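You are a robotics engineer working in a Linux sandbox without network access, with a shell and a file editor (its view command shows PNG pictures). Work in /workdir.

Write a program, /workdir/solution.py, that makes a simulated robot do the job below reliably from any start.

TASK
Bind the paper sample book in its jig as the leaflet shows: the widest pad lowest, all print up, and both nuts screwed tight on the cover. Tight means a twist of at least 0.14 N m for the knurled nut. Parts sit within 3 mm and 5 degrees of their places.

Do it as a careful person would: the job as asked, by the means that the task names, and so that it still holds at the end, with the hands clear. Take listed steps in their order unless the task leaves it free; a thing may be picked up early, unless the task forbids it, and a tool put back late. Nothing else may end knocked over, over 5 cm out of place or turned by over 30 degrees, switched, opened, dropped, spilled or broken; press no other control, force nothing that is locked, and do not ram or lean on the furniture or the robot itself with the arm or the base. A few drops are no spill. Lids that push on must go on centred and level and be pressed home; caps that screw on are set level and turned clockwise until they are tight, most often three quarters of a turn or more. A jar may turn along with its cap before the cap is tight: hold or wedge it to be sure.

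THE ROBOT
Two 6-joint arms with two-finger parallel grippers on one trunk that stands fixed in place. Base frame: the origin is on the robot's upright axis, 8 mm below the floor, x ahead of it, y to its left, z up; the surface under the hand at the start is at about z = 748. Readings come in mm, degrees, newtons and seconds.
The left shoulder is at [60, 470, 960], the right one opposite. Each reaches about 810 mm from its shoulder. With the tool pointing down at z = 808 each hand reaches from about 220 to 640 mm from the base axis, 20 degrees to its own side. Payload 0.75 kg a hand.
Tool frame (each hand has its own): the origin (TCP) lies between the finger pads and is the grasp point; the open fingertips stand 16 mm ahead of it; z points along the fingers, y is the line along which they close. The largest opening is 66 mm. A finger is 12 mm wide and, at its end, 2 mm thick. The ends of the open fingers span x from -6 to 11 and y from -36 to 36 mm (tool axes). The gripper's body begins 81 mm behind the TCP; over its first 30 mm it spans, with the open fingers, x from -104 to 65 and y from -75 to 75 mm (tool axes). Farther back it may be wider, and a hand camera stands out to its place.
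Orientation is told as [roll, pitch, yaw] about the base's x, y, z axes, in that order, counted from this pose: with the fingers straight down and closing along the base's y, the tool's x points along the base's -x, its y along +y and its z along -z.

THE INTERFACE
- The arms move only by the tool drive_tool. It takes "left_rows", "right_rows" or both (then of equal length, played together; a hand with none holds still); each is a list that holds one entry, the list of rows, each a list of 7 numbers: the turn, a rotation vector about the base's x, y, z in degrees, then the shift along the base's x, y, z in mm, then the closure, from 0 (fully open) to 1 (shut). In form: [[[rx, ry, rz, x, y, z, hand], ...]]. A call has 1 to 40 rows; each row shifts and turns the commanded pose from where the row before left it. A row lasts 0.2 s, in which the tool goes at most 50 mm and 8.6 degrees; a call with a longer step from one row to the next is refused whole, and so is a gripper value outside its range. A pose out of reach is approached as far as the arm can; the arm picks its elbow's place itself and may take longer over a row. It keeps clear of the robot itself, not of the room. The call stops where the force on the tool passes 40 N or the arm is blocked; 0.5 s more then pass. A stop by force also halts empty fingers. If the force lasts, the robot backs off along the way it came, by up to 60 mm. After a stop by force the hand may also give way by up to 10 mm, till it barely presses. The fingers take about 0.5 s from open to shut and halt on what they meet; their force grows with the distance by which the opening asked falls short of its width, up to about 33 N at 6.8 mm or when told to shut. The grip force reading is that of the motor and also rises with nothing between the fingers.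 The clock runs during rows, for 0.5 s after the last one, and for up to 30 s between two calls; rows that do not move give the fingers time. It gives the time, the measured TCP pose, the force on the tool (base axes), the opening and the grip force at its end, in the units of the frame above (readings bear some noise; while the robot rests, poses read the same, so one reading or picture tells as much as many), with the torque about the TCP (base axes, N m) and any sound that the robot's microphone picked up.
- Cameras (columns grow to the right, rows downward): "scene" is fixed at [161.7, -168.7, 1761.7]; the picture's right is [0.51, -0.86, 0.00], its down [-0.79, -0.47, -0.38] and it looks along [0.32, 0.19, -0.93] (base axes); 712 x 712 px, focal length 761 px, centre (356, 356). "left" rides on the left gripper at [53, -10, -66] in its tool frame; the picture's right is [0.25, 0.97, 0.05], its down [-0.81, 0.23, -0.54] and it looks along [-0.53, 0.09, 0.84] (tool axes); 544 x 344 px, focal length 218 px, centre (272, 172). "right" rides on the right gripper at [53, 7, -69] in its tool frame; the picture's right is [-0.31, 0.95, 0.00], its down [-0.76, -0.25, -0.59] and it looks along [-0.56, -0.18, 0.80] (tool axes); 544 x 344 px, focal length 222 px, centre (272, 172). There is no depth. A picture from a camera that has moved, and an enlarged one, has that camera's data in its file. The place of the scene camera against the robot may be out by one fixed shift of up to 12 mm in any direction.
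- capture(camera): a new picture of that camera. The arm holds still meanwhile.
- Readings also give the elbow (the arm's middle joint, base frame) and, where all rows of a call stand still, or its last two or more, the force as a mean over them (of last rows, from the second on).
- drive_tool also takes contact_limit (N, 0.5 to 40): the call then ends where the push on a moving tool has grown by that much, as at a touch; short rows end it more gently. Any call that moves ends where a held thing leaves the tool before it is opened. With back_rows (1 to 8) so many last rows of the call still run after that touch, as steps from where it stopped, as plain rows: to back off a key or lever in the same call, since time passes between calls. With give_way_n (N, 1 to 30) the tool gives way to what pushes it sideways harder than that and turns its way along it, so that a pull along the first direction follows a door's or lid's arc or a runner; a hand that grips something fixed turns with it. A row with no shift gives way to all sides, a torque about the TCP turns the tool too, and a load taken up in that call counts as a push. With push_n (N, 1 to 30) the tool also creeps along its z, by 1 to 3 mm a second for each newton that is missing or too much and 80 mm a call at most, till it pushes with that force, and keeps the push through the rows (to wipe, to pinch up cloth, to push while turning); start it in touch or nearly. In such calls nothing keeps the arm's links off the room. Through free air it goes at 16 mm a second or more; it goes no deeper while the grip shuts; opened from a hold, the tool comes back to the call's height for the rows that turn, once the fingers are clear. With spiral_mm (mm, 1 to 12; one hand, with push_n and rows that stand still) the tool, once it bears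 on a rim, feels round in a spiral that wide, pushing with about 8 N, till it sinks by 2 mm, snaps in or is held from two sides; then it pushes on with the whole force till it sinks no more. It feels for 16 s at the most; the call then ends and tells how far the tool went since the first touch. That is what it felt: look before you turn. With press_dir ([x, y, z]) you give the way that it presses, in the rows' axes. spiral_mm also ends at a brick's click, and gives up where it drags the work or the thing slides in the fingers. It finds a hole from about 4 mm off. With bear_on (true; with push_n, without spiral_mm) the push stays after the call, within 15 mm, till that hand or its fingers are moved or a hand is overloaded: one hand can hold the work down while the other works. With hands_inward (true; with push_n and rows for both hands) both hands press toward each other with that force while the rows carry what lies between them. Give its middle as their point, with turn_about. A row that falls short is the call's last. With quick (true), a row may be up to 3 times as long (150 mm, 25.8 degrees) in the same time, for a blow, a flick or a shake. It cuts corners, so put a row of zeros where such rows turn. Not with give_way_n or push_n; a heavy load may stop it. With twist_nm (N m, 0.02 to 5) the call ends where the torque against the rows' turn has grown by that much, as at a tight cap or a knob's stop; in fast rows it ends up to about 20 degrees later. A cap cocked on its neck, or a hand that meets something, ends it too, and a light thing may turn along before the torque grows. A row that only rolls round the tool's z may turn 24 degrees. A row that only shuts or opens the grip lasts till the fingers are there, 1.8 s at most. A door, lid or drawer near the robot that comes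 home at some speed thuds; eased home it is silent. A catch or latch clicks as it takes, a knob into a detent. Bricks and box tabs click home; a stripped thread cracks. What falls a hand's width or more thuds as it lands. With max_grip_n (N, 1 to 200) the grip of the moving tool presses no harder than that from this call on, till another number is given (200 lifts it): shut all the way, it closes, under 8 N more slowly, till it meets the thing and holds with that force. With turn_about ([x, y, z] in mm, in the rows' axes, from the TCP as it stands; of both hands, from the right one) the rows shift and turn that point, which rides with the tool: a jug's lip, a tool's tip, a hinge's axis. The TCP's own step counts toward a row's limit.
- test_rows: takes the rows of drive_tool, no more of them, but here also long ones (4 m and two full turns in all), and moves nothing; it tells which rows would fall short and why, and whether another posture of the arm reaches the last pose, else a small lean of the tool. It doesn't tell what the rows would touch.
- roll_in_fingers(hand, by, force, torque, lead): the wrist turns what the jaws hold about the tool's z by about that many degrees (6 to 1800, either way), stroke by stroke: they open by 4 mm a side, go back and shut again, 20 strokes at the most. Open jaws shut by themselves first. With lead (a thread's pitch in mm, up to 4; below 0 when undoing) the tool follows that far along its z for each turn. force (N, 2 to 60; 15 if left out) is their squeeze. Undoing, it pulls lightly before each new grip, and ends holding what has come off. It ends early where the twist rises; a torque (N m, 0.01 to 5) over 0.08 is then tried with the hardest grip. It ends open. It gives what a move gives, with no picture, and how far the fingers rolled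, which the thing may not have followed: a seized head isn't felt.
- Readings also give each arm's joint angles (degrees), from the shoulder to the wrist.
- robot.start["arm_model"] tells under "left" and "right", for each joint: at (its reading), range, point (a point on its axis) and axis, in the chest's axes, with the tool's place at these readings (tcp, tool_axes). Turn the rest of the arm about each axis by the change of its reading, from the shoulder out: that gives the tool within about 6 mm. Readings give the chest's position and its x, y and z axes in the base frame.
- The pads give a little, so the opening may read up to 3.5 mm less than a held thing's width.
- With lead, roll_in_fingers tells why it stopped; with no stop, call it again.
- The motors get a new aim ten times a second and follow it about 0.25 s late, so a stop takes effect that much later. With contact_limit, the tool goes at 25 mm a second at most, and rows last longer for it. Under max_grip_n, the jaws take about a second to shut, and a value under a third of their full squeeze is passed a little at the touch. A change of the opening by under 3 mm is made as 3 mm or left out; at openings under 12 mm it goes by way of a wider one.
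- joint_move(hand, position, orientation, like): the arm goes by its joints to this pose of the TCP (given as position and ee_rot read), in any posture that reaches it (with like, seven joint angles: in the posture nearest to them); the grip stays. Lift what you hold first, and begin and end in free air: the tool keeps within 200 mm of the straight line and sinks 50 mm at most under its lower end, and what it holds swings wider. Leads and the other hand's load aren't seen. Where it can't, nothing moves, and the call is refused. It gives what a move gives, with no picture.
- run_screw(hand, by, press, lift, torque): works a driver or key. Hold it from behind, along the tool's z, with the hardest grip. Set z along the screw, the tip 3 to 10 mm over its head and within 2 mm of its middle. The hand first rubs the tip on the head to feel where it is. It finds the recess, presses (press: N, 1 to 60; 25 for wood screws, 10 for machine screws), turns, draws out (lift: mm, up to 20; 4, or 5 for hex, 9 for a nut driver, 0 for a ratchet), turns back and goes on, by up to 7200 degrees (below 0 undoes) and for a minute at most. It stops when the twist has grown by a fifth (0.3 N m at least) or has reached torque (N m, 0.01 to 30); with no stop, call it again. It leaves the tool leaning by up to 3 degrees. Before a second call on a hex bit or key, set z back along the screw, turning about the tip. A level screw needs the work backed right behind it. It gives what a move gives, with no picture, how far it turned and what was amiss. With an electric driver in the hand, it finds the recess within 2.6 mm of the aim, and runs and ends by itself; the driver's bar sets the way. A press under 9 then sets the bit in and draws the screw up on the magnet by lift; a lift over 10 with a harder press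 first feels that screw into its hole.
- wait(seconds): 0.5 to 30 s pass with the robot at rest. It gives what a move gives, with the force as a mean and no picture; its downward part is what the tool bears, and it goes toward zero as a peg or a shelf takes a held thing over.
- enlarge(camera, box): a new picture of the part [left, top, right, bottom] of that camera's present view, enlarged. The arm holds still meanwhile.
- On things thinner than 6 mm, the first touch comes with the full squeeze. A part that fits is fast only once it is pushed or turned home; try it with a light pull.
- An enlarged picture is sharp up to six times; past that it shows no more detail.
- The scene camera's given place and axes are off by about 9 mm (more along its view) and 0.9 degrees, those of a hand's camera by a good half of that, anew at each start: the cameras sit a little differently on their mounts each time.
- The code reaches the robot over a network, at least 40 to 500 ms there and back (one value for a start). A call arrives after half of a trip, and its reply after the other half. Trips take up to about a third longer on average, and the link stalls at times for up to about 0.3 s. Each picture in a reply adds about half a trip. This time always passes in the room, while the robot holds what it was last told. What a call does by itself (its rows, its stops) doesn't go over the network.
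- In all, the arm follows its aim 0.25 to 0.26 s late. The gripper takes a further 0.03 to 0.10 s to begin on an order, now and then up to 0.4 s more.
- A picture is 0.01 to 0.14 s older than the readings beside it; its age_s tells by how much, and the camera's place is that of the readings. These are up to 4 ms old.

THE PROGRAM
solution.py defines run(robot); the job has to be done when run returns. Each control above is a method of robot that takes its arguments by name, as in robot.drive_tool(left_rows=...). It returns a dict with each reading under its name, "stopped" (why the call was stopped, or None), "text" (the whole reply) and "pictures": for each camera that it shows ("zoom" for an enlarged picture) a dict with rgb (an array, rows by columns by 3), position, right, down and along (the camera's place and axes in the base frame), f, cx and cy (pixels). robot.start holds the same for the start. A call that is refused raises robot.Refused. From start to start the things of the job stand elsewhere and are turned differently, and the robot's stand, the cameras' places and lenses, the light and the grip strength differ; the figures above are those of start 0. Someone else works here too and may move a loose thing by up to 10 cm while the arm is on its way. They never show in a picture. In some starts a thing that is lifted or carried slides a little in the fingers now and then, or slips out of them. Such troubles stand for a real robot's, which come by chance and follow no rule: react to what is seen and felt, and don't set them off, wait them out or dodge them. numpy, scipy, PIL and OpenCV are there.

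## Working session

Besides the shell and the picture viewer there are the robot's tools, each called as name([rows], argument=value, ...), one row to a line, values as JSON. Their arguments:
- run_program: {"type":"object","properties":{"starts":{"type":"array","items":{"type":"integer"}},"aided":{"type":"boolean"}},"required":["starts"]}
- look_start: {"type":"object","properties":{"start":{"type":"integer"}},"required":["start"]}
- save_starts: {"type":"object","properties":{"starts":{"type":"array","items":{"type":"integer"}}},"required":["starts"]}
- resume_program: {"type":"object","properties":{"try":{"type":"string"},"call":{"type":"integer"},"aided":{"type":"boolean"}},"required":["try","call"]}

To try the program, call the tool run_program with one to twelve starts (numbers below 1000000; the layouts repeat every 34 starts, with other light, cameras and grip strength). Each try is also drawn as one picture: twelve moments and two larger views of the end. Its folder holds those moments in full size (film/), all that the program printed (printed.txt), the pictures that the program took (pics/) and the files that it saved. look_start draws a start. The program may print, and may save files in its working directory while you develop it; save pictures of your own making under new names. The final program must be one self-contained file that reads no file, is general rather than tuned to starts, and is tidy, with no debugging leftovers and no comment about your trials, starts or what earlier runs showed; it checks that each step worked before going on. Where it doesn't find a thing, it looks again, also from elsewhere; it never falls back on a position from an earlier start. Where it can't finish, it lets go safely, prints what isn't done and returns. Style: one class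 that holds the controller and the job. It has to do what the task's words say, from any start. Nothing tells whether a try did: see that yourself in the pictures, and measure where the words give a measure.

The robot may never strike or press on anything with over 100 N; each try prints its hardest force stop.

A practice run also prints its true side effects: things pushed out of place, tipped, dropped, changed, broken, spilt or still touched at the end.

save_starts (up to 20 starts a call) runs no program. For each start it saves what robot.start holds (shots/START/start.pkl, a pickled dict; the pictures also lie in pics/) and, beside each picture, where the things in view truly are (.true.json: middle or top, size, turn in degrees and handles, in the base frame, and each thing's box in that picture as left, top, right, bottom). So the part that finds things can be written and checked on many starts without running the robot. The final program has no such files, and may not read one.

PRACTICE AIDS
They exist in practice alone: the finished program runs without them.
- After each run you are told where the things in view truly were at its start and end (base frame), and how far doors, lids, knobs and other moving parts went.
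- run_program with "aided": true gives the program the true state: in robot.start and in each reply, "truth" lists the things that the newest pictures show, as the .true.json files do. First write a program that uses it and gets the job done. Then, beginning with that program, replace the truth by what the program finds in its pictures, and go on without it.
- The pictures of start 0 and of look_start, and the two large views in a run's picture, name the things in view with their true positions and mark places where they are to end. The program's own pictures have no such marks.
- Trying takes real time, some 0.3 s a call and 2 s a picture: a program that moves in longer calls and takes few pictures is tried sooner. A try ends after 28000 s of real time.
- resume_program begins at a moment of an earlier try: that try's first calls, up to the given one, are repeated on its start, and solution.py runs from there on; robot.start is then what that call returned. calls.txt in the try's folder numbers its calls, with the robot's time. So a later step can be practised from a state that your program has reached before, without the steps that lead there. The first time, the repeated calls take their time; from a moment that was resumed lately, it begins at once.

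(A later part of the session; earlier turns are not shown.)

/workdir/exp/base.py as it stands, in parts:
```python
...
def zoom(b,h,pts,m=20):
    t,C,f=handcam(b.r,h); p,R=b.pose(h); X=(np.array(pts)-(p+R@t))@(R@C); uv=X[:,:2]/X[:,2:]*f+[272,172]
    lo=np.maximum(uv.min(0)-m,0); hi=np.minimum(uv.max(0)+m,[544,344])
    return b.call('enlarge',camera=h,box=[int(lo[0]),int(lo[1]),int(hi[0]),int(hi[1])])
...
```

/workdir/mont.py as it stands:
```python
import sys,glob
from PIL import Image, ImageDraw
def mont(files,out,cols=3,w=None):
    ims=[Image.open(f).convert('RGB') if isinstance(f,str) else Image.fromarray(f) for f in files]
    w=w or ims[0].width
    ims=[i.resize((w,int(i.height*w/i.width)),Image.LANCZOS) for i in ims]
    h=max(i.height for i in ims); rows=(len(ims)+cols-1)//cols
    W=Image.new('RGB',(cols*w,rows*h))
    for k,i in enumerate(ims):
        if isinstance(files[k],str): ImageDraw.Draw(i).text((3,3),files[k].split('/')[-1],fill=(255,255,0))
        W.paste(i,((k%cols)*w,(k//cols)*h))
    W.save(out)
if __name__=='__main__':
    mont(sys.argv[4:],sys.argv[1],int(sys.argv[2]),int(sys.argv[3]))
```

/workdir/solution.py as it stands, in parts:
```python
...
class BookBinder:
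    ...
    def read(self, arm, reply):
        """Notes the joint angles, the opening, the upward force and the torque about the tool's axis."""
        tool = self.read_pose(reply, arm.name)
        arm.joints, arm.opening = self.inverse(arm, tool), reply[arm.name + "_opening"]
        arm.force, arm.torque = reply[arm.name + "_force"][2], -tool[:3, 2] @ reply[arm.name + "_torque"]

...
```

run_program(starts=[360,361,362,363,364,365,366,367,368,369,370,371])

```text
start 360: the program ran to its end; ended at 2263 s after 1387 calls; force stops 0; side effects: none; picture: runs/067_start360/film.png
truly, at the start (base frame, mm): sample pad middle [468.0, -277.0, 750.0], turned -168.0 degrees; sample pad middle [442.0, 217.0, 760.0], turned 146.0 degrees; sample pad middle [639.0, 238.0, 750.0], turned 161.0 degrees; sample pad middle [404.0, -431.0, 750.0], turned -14.0 degrees; front cover middle [551.0, 66.0, 756.0], turned -90.0 degrees; knurled nut middle [330.0, -32.0, 752.0], turned -24.0 degrees; knurled nut middle [381.0, -28.0, 752.0], turned -54.0 degrees; paper rest middle [466.0, 181.0, 752.0], turned -102.0 degrees; paper rest middle [372.0, -267.0, 752.0], turned -97.0 degrees; back board middle [452.0, -49.0, 779.0], turned -97.0 degrees; leaflet middle [692.0, -129.0, 889.0], turned -96.0 degrees
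truly, at the end (base frame, mm): sample pad middle [452.0, -49.0, 762.0], turned -97.0 degrees; sample pad middle [455.0, -49.0, 771.0], turned -97.0 degrees; sample pad middle [458.0, -49.0, 780.0], turned -97.0 degrees; sample pad middle [460.0, -49.0, 789.0], turned -97.0 degrees; front cover middle [462.0, -50.0, 796.0], turned -97.0 degrees; knurled nut middle [461.0, -102.0, 804.0], turned 62.0 degrees; knurled nut middle [474.0, 0.0, 804.0], turned -180.0 degrees; dinosaur skull middle [352.0, -596.0, 774.0], turned -151.0 degrees; neck frill middle [348.0, -663.0, 789.0], turned -151.0 degrees; horn piece middle [270.0, -642.0, 778.0], turned -151.0 degrees; small leg frame middle [376.0, -712.0, 803.0], turned -151.0 degrees; fin holder middle [425.0, 605.0, 752.0], turned -111.0 degrees; large leg frame middle [403.0, -762.0, 808.0], turned -151.0 degrees; leg holder middle [362.0, -688.0, 753.0], turned -151.0 degrees; paper rest middle [372.0, -267.0, 752.0], turned -97.0 degrees
The right nut sits on the cover and bears 0.20 N m.
The left nut sits on the cover and bears 0.23 N m.
The book is bound and both nuts are tight.

start 361: the program ran to its end; ended at 2232 s after 1375 calls; force stops 0; side effects: none; picture: runs/067_start361/film.png
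truly, at the start (base frame, mm): sample pad middle [474.0, -235.0, 752.0], turned -85.0 degrees; sample pad middle [321.0, 404.0, 755.0], turned -104.0 degrees; sample pad middle [491.0, 434.0, 745.0], turned -13.0 degrees; sample pad middle [293.0, 42.0, 745.0], turned 72.0 degrees; front cover middle [360.0, 354.0, 753.0], turned -102.0 degrees; knurled nut middle [501.0, 186.0, 747.0], turned -94.0 degrees; knurled nut middle [620.0, -190.0, 747.0], turned 77.0 degrees; back board middle [416.0, 77.0, 775.0], turned -88.0 degrees; paper rest middle [375.0, -224.0, 746.0], turned -169.0 degrees; paper rest middle [361.0, 315.0, 746.0], turned -89.0 degrees; leaflet middle [669.0, 36.0, 867.0], turned -92.0 degrees
truly, at the end (base frame, mm): sample pad middle [416.0, 77.0, 756.0], turned -88.0 degrees; sample pad middle [419.0, 77.0, 766.0], turned -88.0 degrees; sample pad middle [422.0, 77.0, 776.0], turned -88.0 degrees; sample pad middle [424.0, 77.0, 785.0], turned -88.0 degrees; front cover middle [427.0, 77.0, 792.0], turned -88.0 degrees; knurled nut middle [431.0, 130.0, 801.0], turned -99.0 degrees; knurled nut middle [433.0, 24.0, 801.0], turned -67.0 degrees; dinosaur skull middle [327.0, -563.0, 770.0], turned -88.0 degrees; small leg frame middle [450.0, -597.0, 801.0], turned -88.0 degrees; neck frill middle [389.0, -599.0, 787.0], turned -88.0 degrees; large leg frame middle [511.0, -595.0, 807.0], turned -88.0 degrees; horn piece middle [331.0, -664.0, 775.0], turned -88.0 degrees; leg holder middle [420.0, -598.0, 748.0], turned -88.0 degrees; paper rest middle [360.0, 315.0, 746.0], turned -89.0 degrees
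A move of the left arm fell short: stopped in row 7 (left hand): the held thing left the tool; the commanded pose is now the measured one.
The right nut sits on the cover and bears 0.21 N m.
The left nut sits on the cover and bears 0.24 N m.
The book is bound and both nuts are tight.

start 362: the program ran to its end; ended at 2207 s after 1264 calls; force stops 0; side effects: none; picture: runs/067_start362/film.png
truly, at the start (base frame, mm): sample pad middle [564.0, -291.0, 759.0], turned -41.0 degrees; sample pad middle [356.0, 352.0, 760.0], turned 79.0 degrees; sample pad middle [546.0, 277.0, 760.0], turned -104.0 degrees; sample pad middle [331.0, -37.0, 747.0], turned 99.0 degrees; front cover middle [458.0, 302.0, 754.0], turned -88.0 degrees; knurled nut middle [327.0, 151.0, 749.0], turned 125.0 degrees; knurled nut middle [382.0, -59.0, 749.0], turned -41.0 degrees; paper rest middle [526.0, -199.0, 749.0], turned -126.0 degrees; back board middle [454.0, 59.0, 776.0], turned -94.0 degrees; paper rest middle [459.0, 327.0, 749.0], turned -113.0 degrees; dinosaur skull middle [351.0, -513.0, 774.0], turned -113.0 degrees
truly, at the end (base frame, mm): sample pad middle [454.0, 59.0, 758.0], turned -94.0 degrees; sample pad middle [457.0, 60.0, 767.0], turned -94.0 degrees; sample pad middle [460.0, 59.0, 777.0], turned -94.0 degrees; sample pad middle [462.0, 59.0, 786.0], turned -94.0 degrees; front cover middle [465.0, 59.0, 792.0], turned -94.0 degrees; knurled nut middle [474.0, 109.0, 801.0], turned -20.0 degrees; knurled nut middle [467.0, 7.0, 801.0], turned -78.0 degrees; neck frill middle [395.0, -576.0, 792.0], turned -113.0 degrees; dinosaur skull middle [351.0, -513.0, 774.0], turned -113.0 degrees; small leg frame middle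 [455.0, -601.0, 808.0], turned -113.0 degrees; large leg frame middle [515.0, -627.0, 814.0], turned -113.0 degrees; horn piece middle [291.0, -674.0, 773.0], turned -94.0 degrees; leg holder middle [425.0, -589.0, 751.0], turned -113.0 degrees; paper rest middle [459.0, 327.0, 749.0], turned -113.0 degrees
The right nut sits on the cover and bears 0.27 N m.
The left nut sits on the cover and bears 0.25 N m.
The book is bound and both nuts are tight.

start 363: the program ran to its end; ended at 2595 s after 1453 calls; force stops 0; side effects: none; picture: runs/067_start363/film.png
truly, at the start (base frame, mm): sample pad middle [371.0, -169.0, 752.0], turned 3.0 degrees; sample pad middle [332.0, 324.0, 760.0], turned 126.0 degrees; sample pad middle [353.0, 51.0, 749.0], turned -51.0 degrees; sample pad middle [556.0, -152.0, 749.0], turned -109.0 degrees; front cover middle [412.0, 392.0, 757.0], turned 129.0 degrees; knurled nut middle [319.0, -18.0, 751.0], turned -114.0 degrees; knurled nut middle [585.0, 135.0, 751.0], turned -121.0 degrees; back board middle [468.0, 37.0, 778.0], turned -87.0 degrees; paper rest middle [412.0, -195.0, 750.0], turned -91.0 degrees; paper rest middle [422.0, 334.0, 750.0], turned -71.0 degrees; leaflet middle [721.0, 51.0, 887.0], turned -87.0 degrees
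truly, at the end (base frame, mm): sample pad middle [468.0, 38.0, 760.0], turned -88.0 degrees; sample pad middle [470.0, 38.0, 770.0], turned -88.0 degrees; sample pad middle [473.0, 38.0, 779.0], turned -87.0 degrees; sample pad middle [476.0, 38.0, 788.0], turned -88.0 degrees; front cover middle [478.0, 38.0, 795.0], turned -87.0 degrees; knurled nut middle [486.0, -13.0, 803.0], turned 144.0 degrees; knurled nut middle [481.0, 90.0, 803.0], turned -121.0 degrees; rocket fin middle [311.0, 665.0, 773.0], turned -99.0 degrees; rocket fin middle [362.0, 657.0, 773.0], turned -99.0 degrees; rocket fin middle [261.0, 674.0, 773.0], turned -99.0 degrees; dinosaur skull middle [427.0, -658.0, 776.0], turned -47.0 degrees; small leg frame middle [548.0, -598.0, 809.0], turned -47.0 degrees; rocket fin middle [211.0, 682.0, 773.0], turned -99.0 degrees; fin holder middle [286.0, 669.0, 750.0], turned -99.0 degrees; neck frill middle [501.0, -643.0, 794.0], turned -47.0 degrees; large leg frame middle [595.0, -554.0, 815.0], turned -47.0 degrees
A move of the left arm fell short: stopped in row 7 (left hand): the held thing left the tool; the commanded pose is now the measured one.
A move of the right arm fell short: stopped in row 6 (right hand): the held thing left the tool; the commanded pose is now the measured one.
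The right nut sits on the cover and bears 0.26 N m.
The left nut sits on the cover and bears 0.24 N m.
The book is bound and both nuts are tight.

start 364: the program ran to its end; ended at 2560 s after 1452 calls; force stops 0; side effects: none; picture: runs/067_start364/film.png
truly, at the start (base frame, mm): sample pad middle [465.0, -296.0, 751.0], turned 110.0 degrees; sample pad middle [428.0, 282.0, 752.0], turned 73.0 degrees; sample pad middle [622.0, 298.0, 739.0], turned 115.0 degrees; sample pad middle [619.0, -404.0, 739.0], turned -78.0 degrees; front cover middle [528.0, 128.0, 750.0], turned 147.0 degrees; knurled nut middle [580.0, -190.0, 741.0], turned 76.0 degrees; knurled nut middle [567.0, -37.0, 741.0], turned 21.0 degrees; back board middle [472.0, -44.0, 768.0], turned -94.0 degrees; paper rest middle [440.0, -285.0, 741.0], turned -83.0 degrees; paper rest middle [467.0, 210.0, 741.0], turned -105.0 degrees
truly, at the end (base frame, mm): sample pad middle [472.0, -44.0, 751.0], turned -95.0 degrees; sample pad middle [475.0, -44.0, 760.0], turned -95.0 degrees; sample pad middle [478.0, -45.0, 769.0], turned -95.0 degrees; sample pad middle [480.0, -45.0, 778.0], turned -95.0 degrees; front cover middle [482.0, -44.0, 785.0], turned -94.0 degrees; knurled nut middle [492.0, 6.0, 793.0], turned -165.0 degrees; knurled nut middle [483.0, -96.0, 793.0], turned 18.0 degrees; dinosaur skull middle [296.0, -705.0, 762.0], turned -101.0 degrees; small leg frame middle [398.0, -762.0, 791.0], turned -101.0 degrees; neck frill middle [344.0, -751.0, 778.0], turned -101.0 degrees; large leg frame middle [453.0, -773.0, 796.0], turned -101.0 degrees
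The right nut sits on the cover and bears 0.24 N m.
The left nut sits on the cover and bears 0.21 N m.
The book is bound and both nuts are tight.

start 365: the program ran to its end; ended at 2537 s after 1364 calls; force stops 0; side effects: none; picture: runs/067_start365/film.png
truly, at the start (base frame, mm): sample pad middle [450.0, -162.0, 757.0], turned 8.0 degrees; sample pad middle [472.0, 278.0, 759.0], turned -150.0 degrees; sample pad middle [353.0, 8.0, 747.0], turned -53.0 degrees; sample pad middle [590.0, -309.0, 747.0], turned 134.0 degrees; front cover middle [303.0, 237.0, 744.0], turned -98.0 degrees; knurled nut middle [536.0, -25.0, 749.0], turned 170.0 degrees; knurled nut middle [561.0, 85.0, 749.0], turned 159.0 degrees; paper rest middle [488.0, 252.0, 748.0], turned -116.0 degrees; back board middle [466.0, -23.0, 776.0], turned -92.0 degrees; paper rest middle [407.0, -293.0, 748.0], turned -132.0 degrees; leaflet middle [720.0, -34.0, 867.0], turned -92.0 degrees
truly, at the end (base frame, mm): sample pad middle [466.0, -23.0, 758.0], turned -93.0 degrees; sample pad middle [469.0, -22.0, 768.0], turned -93.0 degrees; sample pad middle [472.0, -23.0, 777.0], turned -93.0 degrees; sample pad middle [474.0, -23.0, 786.0], turned -93.0 degrees; front cover middle [477.0, -23.0, 793.0], turned -93.0 degrees; knurled nut middle [480.0, -75.0, 801.0], turned -36.0 degrees; knurled nut middle [485.0, 28.0, 801.0], turned -68.0 degrees; small leg frame middle [437.0, -648.0, 802.0], turned -75.0 degrees; dinosaur skull middle [313.0, -641.0, 771.0], turned -75.0 degrees; neck frill middle [379.0, -662.0, 788.0], turned -75.0 degrees; large leg frame middle [494.0, -633.0, 807.0], turned -75.0 degrees; leg holder middle [408.0, -655.0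, 750.0], turned -75.0 degrees; horn piece middle [338.0, -736.0, 776.0], turned -75.0 degrees; paper rest middle [407.0, -293.0, 748.0], turned -132.0 degrees
A move of the left arm fell short: stopped in row 4 (left hand): the held thing left the tool; the commanded pose is now the measured one.
The right nut sits on the cover and bears 0.24 N m.
The left nut sits on the cover and bears 0.30 N m.
The book is bound and both nuts are tight.

start 366: the program ran to its end; ended at 2237 s after 1441 calls; force stops 0; side effects: none; picture: runs/067_start366/film.png
truly, at the start (base frame, mm): sample pad middle [419.0, -314.0, 747.0], turned 82.0 degrees; sample pad middle [330.0, 32.0, 736.0], turned -68.0 degrees; sample pad middle [586.0, 304.0, 745.0], turned 150.0 degrees; sample pad middle [298.0, -196.0, 747.0], turned -59.0 degrees; front cover middle [381.0, 275.0, 736.0], turned 156.0 degrees; knurled nut middle [537.0, -61.0, 738.0], turned -77.0 degrees; knurled nut middle [679.0, -261.0, 738.0], turned 134.0 degrees; back board middle [451.0, -10.0, 765.0], turned -92.0 degrees; paper rest middle [422.0, 281.0, 737.0], turned -97.0 degrees; paper rest middle [366.0, -255.0, 737.0], turned -89.0 degrees; leaflet middle [698.0, -2.0, 864.0], turned -87.0 degrees
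truly, at the end (base frame, mm): sample pad middle [451.0, -10.0, 747.0], turned -92.0 degrees; sample pad middle [454.0, -10.0, 757.0], turned -92.0 degrees; sample pad middle [457.0, -10.0, 766.0], turned -93.0 degrees; sample pad middle [460.0, -10.0, 776.0], turned -92.0 degrees; front cover middle [463.0, -10.0, 782.0], turned -92.0 degrees; knurled nut middle [470.0, 42.0, 791.0], turned -110.0 degrees; knurled nut middle [466.0, -63.0, 791.0], turned -37.0 degrees; dinosaur skull middle [400.0, -554.0, 760.0], turned -125.0 degrees; horn piece middle [345.0, -633.0, 765.0], turned -125.0 degrees; neck frill middle [427.0, -617.0, 776.0], turned -125.0 degrees; rocket fin middle [330.0, 642.0, 760.0], turned -102.0 degrees; rocket fin middle [279.0, 652.0, 760.0], turned -102.0 degrees; rocket fin middle [381.0, 631.0, 760.0], turned -102.0 degrees; small leg frame middle [475.0, -651.0, 790.0], turned -125.0 degrees; rocket fin middle [431.0, 620.0, 760.0], turned -102.0 degrees; fin holder middle [355.0, 636.0, 737.0], turned -102.0 degrees
The right nut sits on the cover and bears 0.25 N m.
The left nut sits on the cover and bears 0.25 N m.
The book is bound and both nuts are tight.

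start 367: the program ran to its end; ended at 2675 s after 1397 calls; force stops 0; side effects: none; picture: runs/067_start367/film.png
truly, at the start (base frame, mm): sample pad middle [333.0, -390.0, 754.0], turned 161.0 degrees; sample pad middle [632.0, 185.0, 741.0], turned -111.0 degrees; sample pad middle [518.0, -211.0, 741.0], turned -92.0 degrees; sample pad middle [497.0, -417.0, 741.0], turned -99.0 degrees; front cover middle [391.0, 226.0, 744.0], turned 137.0 degrees; knurled nut middle [299.0, -97.0, 742.0], turned -37.0 degrees; knurled nut middle [533.0, -81.0, 742.0], turned 162.0 degrees; paper rest middle [336.0, -336.0, 742.0], turned 81.0 degrees; back board middle [428.0, -84.0, 770.0], turned -95.0 degrees; paper rest middle [414.0, 110.0, 742.0], turned -94.0 degrees; leaflet middle [676.0, -129.0, 864.0], turned -96.0 degrees
truly, at the end (base frame, mm): sample pad middle [427.0, -84.0, 752.0], turned -95.0 degrees; sample pad middle [430.0, -84.0, 761.0], turned -95.0 degrees; sample pad middle [432.0, -84.0, 771.0], turned -95.0 degrees; sample pad middle [435.0, -85.0, 780.0], turned -95.0 degrees; front cover middle [438.0, -85.0, 786.0], turned -95.0 degrees; knurled nut middle [438.0, -137.0, 795.0], turned 51.0 degrees; knurled nut middle [448.0, -34.0, 795.0], turned -18.0 degrees; large leg frame middle [458.0, -646.0, 804.0], turned -45.0 degrees; small leg frame middle [414.0, -690.0, 799.0], turned -45.0 degrees; neck frill middle [370.0, -734.0, 784.0], turned -45.0 degrees; paper rest middle [336.0, -336.0, 742.0], turned 81.0 degrees; dinosaur skull middle [298.0, -750.0, 766.0], turned -45.0 degrees; leg holder middle [392.0, -712.0, 744.0], turned -45.0 degrees
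The right nut sits on the cover and bears 0.30 N m.
The left nut sits on the cover and bears 0.30 N m.
The book is bound and both nuts are tight.

start 368: the program ran to its end; ended at 2135 s after 1365 calls; force stops 0; side effects: none; picture: runs/067_start368/film.png
truly, at the start (base frame, mm): sample pad middle [385.0, -240.0, 758.0], turned 124.0 degrees; sample pad middle [348.0, -34.0, 746.0], turned -75.0 degrees; sample pad middle [318.0, 158.0, 756.0], turned -87.0 degrees; sample pad middle [584.0, -380.0, 746.0], turned -89.0 degrees; front cover middle [491.0, 221.0, 756.0], turned -38.0 degrees; knurled nut middle [714.0, -249.0, 748.0], turned 166.0 degrees; knurled nut middle [575.0, 2.0, 748.0], turned 125.0 degrees; paper rest middle [444.0, 247.0, 748.0], turned -88.0 degrees; back board middle [469.0, 15.0, 776.0], turned -89.0 degrees; paper rest middle [431.0, -234.0, 747.0], turned -87.0 degrees; leaflet middle [723.0, 22.0, 879.0], turned -90.0 degrees
truly, at the end (base frame, mm): sample pad middle [469.0, 15.0, 758.0], turned -89.0 degrees; sample pad middle [472.0, 15.0, 767.0], turned -89.0 degrees; sample pad middle [475.0, 15.0, 777.0], turned -89.0 degrees; sample pad middle [477.0, 15.0, 786.0], turned -89.0 degrees; front cover middle [480.0, 15.0, 793.0], turned -89.0 degrees; knurled nut middle [485.0, 68.0, 802.0], turned -120.0 degrees; knurled nut middle [486.0, -38.0, 802.0], turned 0.0 degrees; dinosaur skull middle [405.0, -602.0, 773.0], turned -124.0 degrees; horn piece middle [346.0, -691.0, 778.0], turned -124.0 degrees; neck frill middle [436.0, -672.0, 791.0], turned -124.0 degrees; small leg frame middle [489.0, -707.0, 806.0], turned -124.0 degrees; fin holder middle [323.0, 699.0, 747.0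], turned -64.0 degrees; leg holder middle [463.0, -689.0, 750.0], turned -124.0 degrees; large leg frame middle [543.0, -743.0, 812.0], turned -124.0 degrees
The right nut sits on the cover and bears 0.23 N m.
The left nut sits on the cover and bears 0.22 N m.
The book is bound and both nuts are tight.

start 369: the program ran to its end; ended at 2240 s after 1469 calls; force stops 0; side effects: none; picture: runs/067_start369/film.png
truly, at the start (base frame, mm): sample pad middle [478.0, -275.0, 764.0], turned -66.0 degrees; sample pad middle [376.0, 312.0, 764.0], turned -103.0 degrees; sample pad middle [578.0, 159.0, 765.0], turned -112.0 degrees; sample pad middle [341.0, -63.0, 752.0], turned -12.0 degrees; front cover middle [482.0, 224.0, 762.0], turned -89.0 degrees; knurled nut middle [581.0, -171.0, 754.0], turned 19.0 degrees; knurled nut middle [525.0, -157.0, 754.0], turned 58.0 degrees; paper rest middle [473.0, 246.0, 754.0], turned -100.0 degrees; paper rest middle [417.0, -245.0, 753.0], turned -98.0 degrees; back board middle [492.0, -7.0, 783.0], turned -93.0 degrees
truly, at the end (base frame, mm): sample pad middle [491.0, -8.0, 764.0], turned -93.0 degrees; sample pad middle [494.0, -8.0, 774.0], turned -93.0 degrees; sample pad middle [497.0, -8.0, 784.0], turned -93.0 degrees; sample pad middle [500.0, -8.0, 794.0], turned -93.0 degrees; front cover middle [503.0, -8.0, 801.0], turned -93.0 degrees; knurled nut middle [511.0, 46.0, 810.0], turned 62.0 degrees; knurled nut middle [505.0, -63.0, 810.0], turned -155.0 degrees; horn piece middle [332.0, -588.0, 782.0], turned -141.0 degrees; neck frill middle [417.0, -595.0, 793.0], turned -141.0 degrees; dinosaur skull middle [409.0, -526.0, 777.0], turned -141.0 degrees; small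 leg frame middle [454.0, -642.0, 807.0], turned -141.0 degrees; rocket fin middle [360.0, 631.0, 774.0], turned -126.0 degrees; rocket fin middle [322.0, 659.0, 774.0], turned -126.0 degrees; rocket fin middle [283.0, 688.0, 774.0], turned -126.0 degrees; large leg frame middle [491.0, -688.0, 813.0], turned -141.0 degrees; fin holder middle [302.0, 673.0, 753.0], turned -126.0 degrees
The right nut sits on the cover and bears 0.24 N m.
The left nut sits on the cover and bears 0.28 N m.
The book is bound and both nuts are tight.

start 370: the program ran to its end; ended at 2741 s after 1735 calls; force stops 0; side effects: none; picture: runs/067_start370/film.png
truly, at the start (base frame, mm): sample pad middle [408.0, -199.0, 757.0], turned -147.0 degrees; sample pad middle [438.0, 207.0, 754.0], turned 118.0 degrees; sample pad middle [589.0, 273.0, 747.0], turned -8.0 degrees; sample pad middle [694.0, -337.0, 745.0], turned -27.0 degrees; front cover middle [430.0, -21.0, 742.0], turned 108.0 degrees; knurled nut middle [605.0, -70.0, 746.0], turned 167.0 degrees; knurled nut middle [540.0, -182.0, 746.0], turned -30.0 degrees; paper rest middle [431.0, -272.0, 746.0], turned -105.0 degrees; back board middle [542.0, -24.0, 774.0], turned -96.0 degrees; paper rest middle [515.0, 268.0, 745.0], turned -100.0 degrees
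truly, at the end (base frame, mm): sample pad middle [542.0, -24.0, 756.0], turned -96.0 degrees; sample pad middle [544.0, -24.0, 766.0], turned -96.0 degrees; sample pad middle [547.0, -24.0, 775.0], turned -96.0 degrees; sample pad middle [550.0, -24.0, 785.0], turned -96.0 degrees; front cover middle [552.0, -24.0, 791.0], turned -96.0 degrees; knurled nut middle [552.0, -78.0, 800.0], turned 70.0 degrees; knurled nut middle [563.0, 27.0, 800.0], turned -175.0 degrees; dinosaur skull middle [380.0, -587.0, 770.0], turned -99.0 degrees; neck frill middle [434.0, -635.0, 787.0], turned -99.0 degrees; small leg frame middle [495.0, -645.0, 802.0], turned -99.0 degrees; horn piece middle [363.0, -688.0, 775.0], turned -99.0 degrees; large leg frame middle [555.0, -655.0, 807.0], turned -99.0 degrees; leg holder middle [464.0, -640.0, 748.0], turned -99.0 degrees
The right nut sits on the cover and bears 0.30 N m.
The left nut sits on the cover and bears 0.38 N m.
The book is bound and both nuts are tight.

start 371: the program ran to its end; ended at 2261 s after 1417 calls; force stops 0; side effects: none; picture: runs/067_start371/film.png
truly, at the start (base frame, mm): sample pad middle [662.0, -430.0, 748.0], turned 34.0 degrees; sample pad middle [298.0, 213.0, 759.0], turned 93.0 degrees; sample pad middle [550.0, 114.0, 757.0], turned 98.0 degrees; sample pad middle [429.0, -281.0, 758.0], turned -168.0 degrees; front cover middle [432.0, 237.0, 756.0], turned 117.0 degrees; knurled nut middle [348.0, -116.0, 750.0], turned -39.0 degrees; knurled nut middle [534.0, -94.0, 750.0], turned -143.0 degrees; paper rest middle [407.0, -351.0, 749.0], turned -84.0 degrees; back board middle [431.0, -88.0, 779.0], turned -93.0 degrees; paper rest middle [408.0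, 163.0, 749.0], turned -86.0 degrees; leaflet middle [684.0, -101.0, 878.0], turned -93.0 degrees
truly, at the end (base frame, mm): sample pad middle [431.0, -88.0, 760.0], turned -93.0 degrees; sample pad middle [434.0, -88.0, 770.0], turned -93.0 degrees; sample pad middle [437.0, -88.0, 779.0], turned -93.0 degrees; sample pad middle [439.0, -88.0, 789.0], turned -93.0 degrees; front cover middle [443.0, -88.0, 796.0], turned -93.0 degrees; knurled nut middle [451.0, -35.0, 805.0], turned -37.0 degrees; knurled nut middle [445.0, -143.0, 805.0], turned 137.0 degrees; large leg frame middle [452.0, -671.0, 808.0], turned -46.0 degrees; small leg frame middle [410.0, -713.0, 802.0], turned -46.0 degrees; paper rest middle [407.0, -351.0, 749.0], turned -84.0 degrees; neck frill middle [368.0, -754.0, 788.0], turned -46.0 degrees; dinosaur skull middle [300.0, -768.0, 772.0], turned -46.0 degrees; leg holder middle [389.0, -733.0, 751.0], turned -46.0 degrees
A move of the right arm fell short: stopped in row 15 (right hand): the held thing left the tool; the commanded pose is now the measured one.
The right nut sits on the cover and bears 0.24 N m.
The left nut sits on the cover and bears 0.23 N m.
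The book is bound and both nuts are tight.
```

```bash
cd /workdir && cmp solution.py runs/067_start360/solution.py && echo same && cat src/[a-z]_*.py | cmp - solution.py && echo clean && ls runs | tail -3 && ls runs/067_start360/film | tr '\n' ' ' && python3 - <<'E'
import glob,sys
sys.path.insert(0,'/workdir')
from PIL import Image, ImageDraw
import numpy as np
from mont import mont
ims=[]
for s in range(360,372):
    F=sorted(glob.glob('/workdir/runs/067_start%d/pics/*zoom.png'%s),key=lambda f:int(f.split('/')[-1].split('_')[0]))
    im=Image.open(F[-2]).convert('RGB'); ImageDraw.Draw(im).text((4,4),str(s),fill=(255,255,0)); ims.append(np.array(im))
mont(ims,'/workdir/pics/end067.png',3,540)
E
```

```text
same
clean
067_start369
067_start370
067_start371
00_0s.png 01_55s.png 02_115s.png 03_230s.png 04_358s.png 05_550s.png 06_792s.png 07_981s.png 08_1210s.png 09_1572s.png 10_1934s.png 11_2263s.png 
```

View /workdir/pics/end067.png

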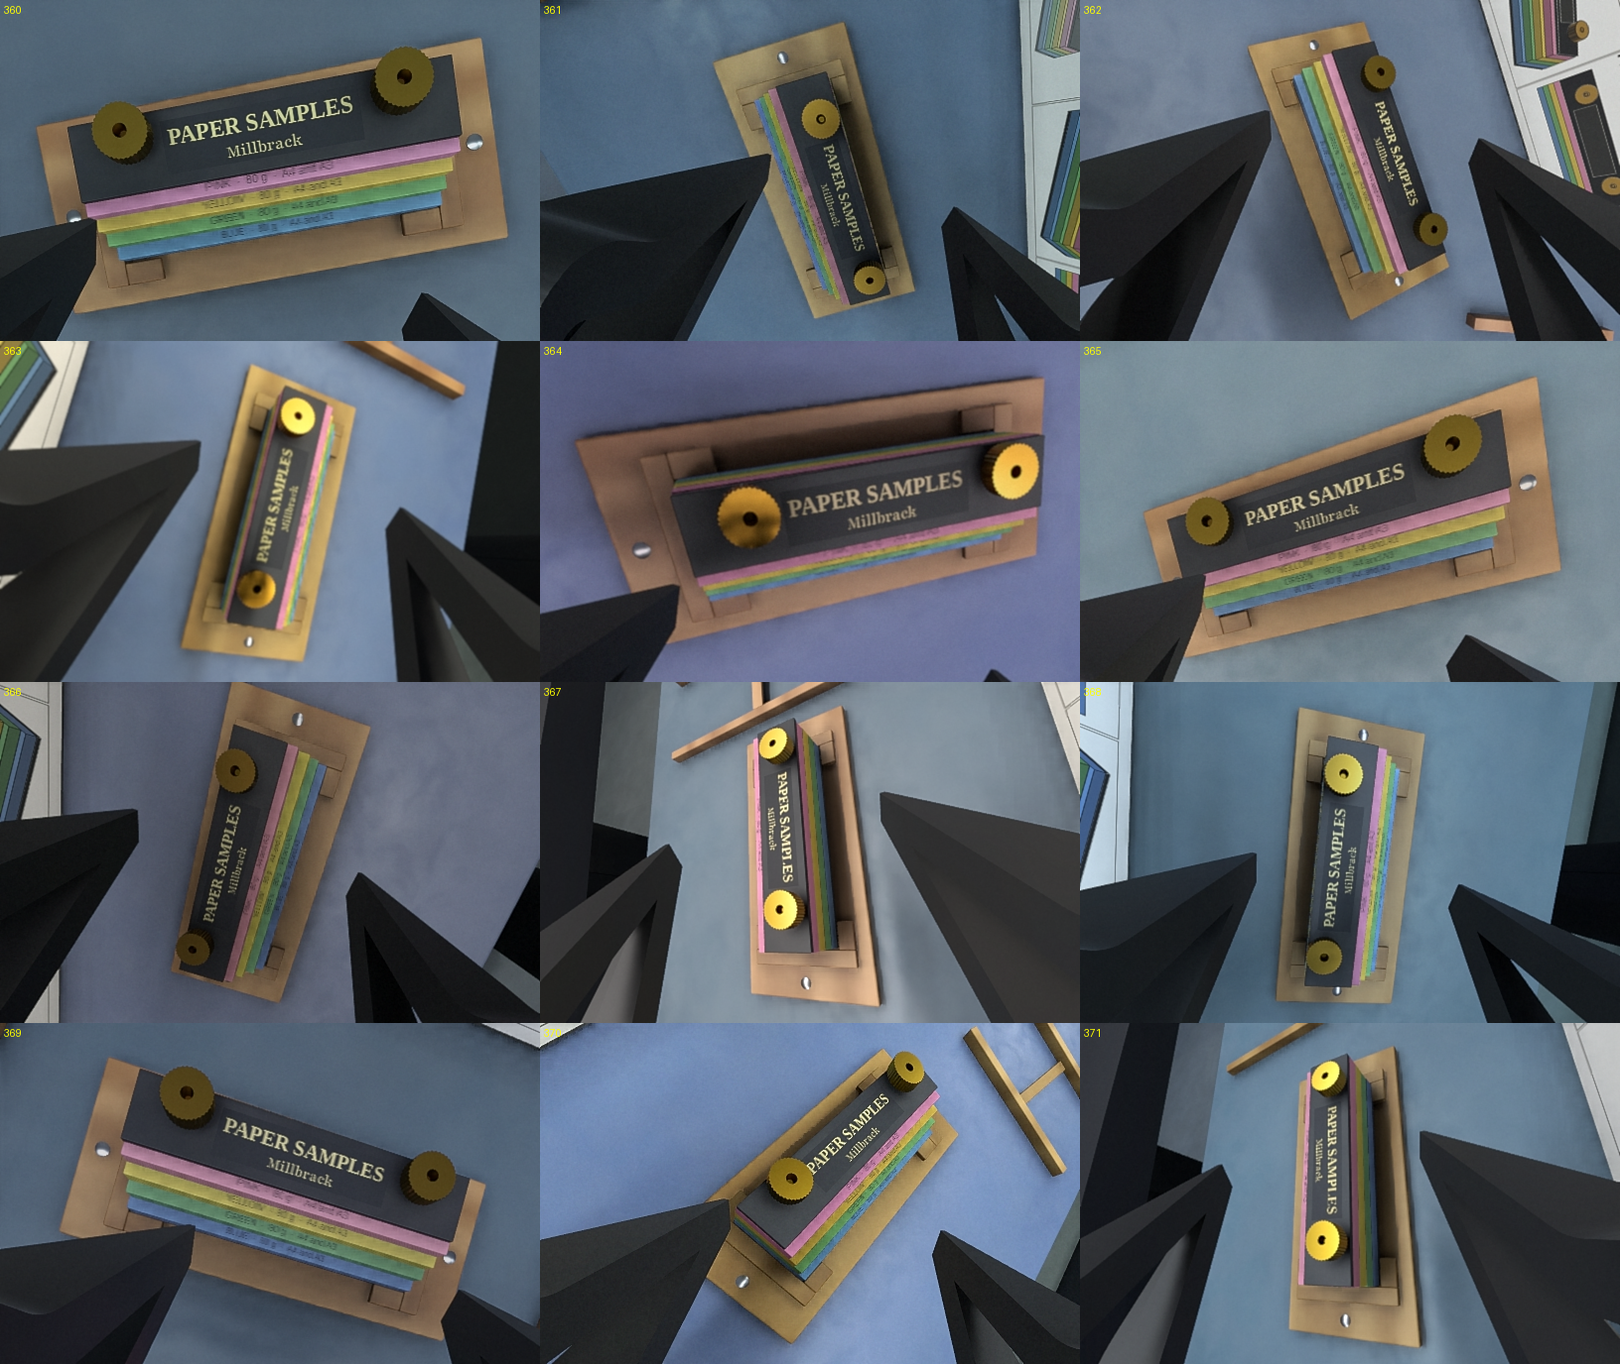

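View /workdir/runs/067_start363/film.png

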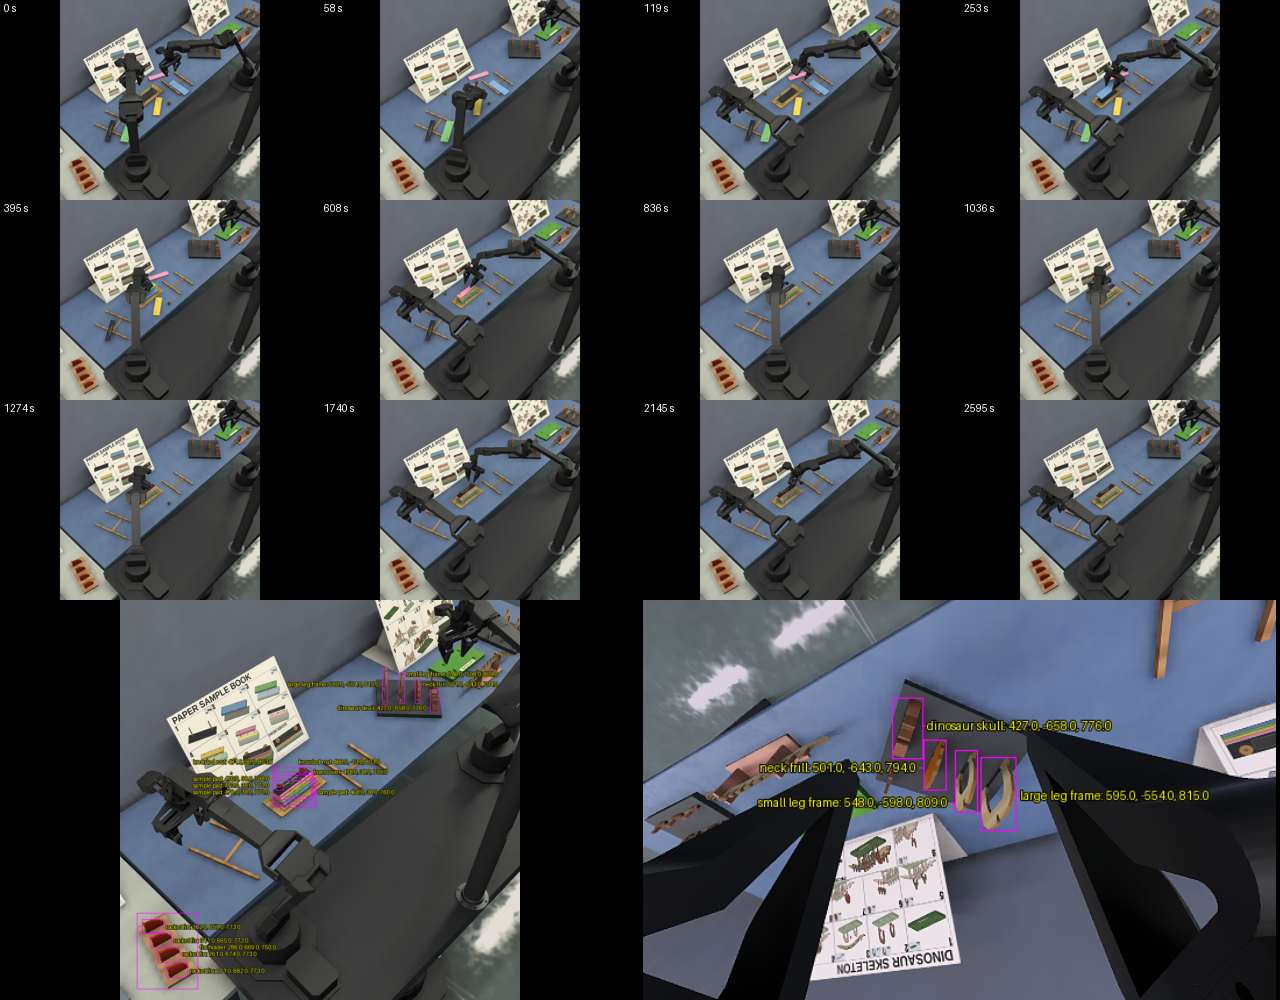

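```bash
cd /workdir && grep -nE "open\(|pickle|truth|import os|TODO|debug|trial" solution.py; grep -nE "^(class|import|from) " solution.py; grep -n "print(" solution.py | grep -v shows_print; python3 - <<'E'
import ast,re
s=open('solution.py').read(); t=ast.parse(s)
names=[n.name for n in ast.walk(t) if isinstance(n,ast.FunctionDef)]+[x.id for n in t.body if isinstance(n,ast.Assign) for g in n.targets for x in ast.walk(g) if isinstance(x,ast.Name)]
print('unused:',[n for n in names if len(re.findall(r'\b'+n+r'\b',s))<2])
E
```

```text
7:from functools import partial
8:from itertools import product
9:from operator import itemgetter
10:from types import SimpleNamespace as Record
12:import cv2
13:import numpy as np
14:from numpy.linalg import inv, norm
15:from scipy import ndimage
16:from scipy.spatial import ConvexHull
17:from scipy.spatial.transform import Rotation
155:class BookBinder:
331:                print(f"A move of the {arm.name} arm fell short: {reply['stopped'] or 'out of reach'}.")
1694:            print(f"The {nut.side} nut sits on the cover and bears {twist:.2f} N m.")
1727:            print("The book is bound and both nuts are tight.")
1729:            print(f"Stopped: {trouble}. Not done: {', '.join(name for name, _ in steps)}.")
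1733:            print(f"The hands are not clear: {trouble}.")
unused: ['__init__']
```

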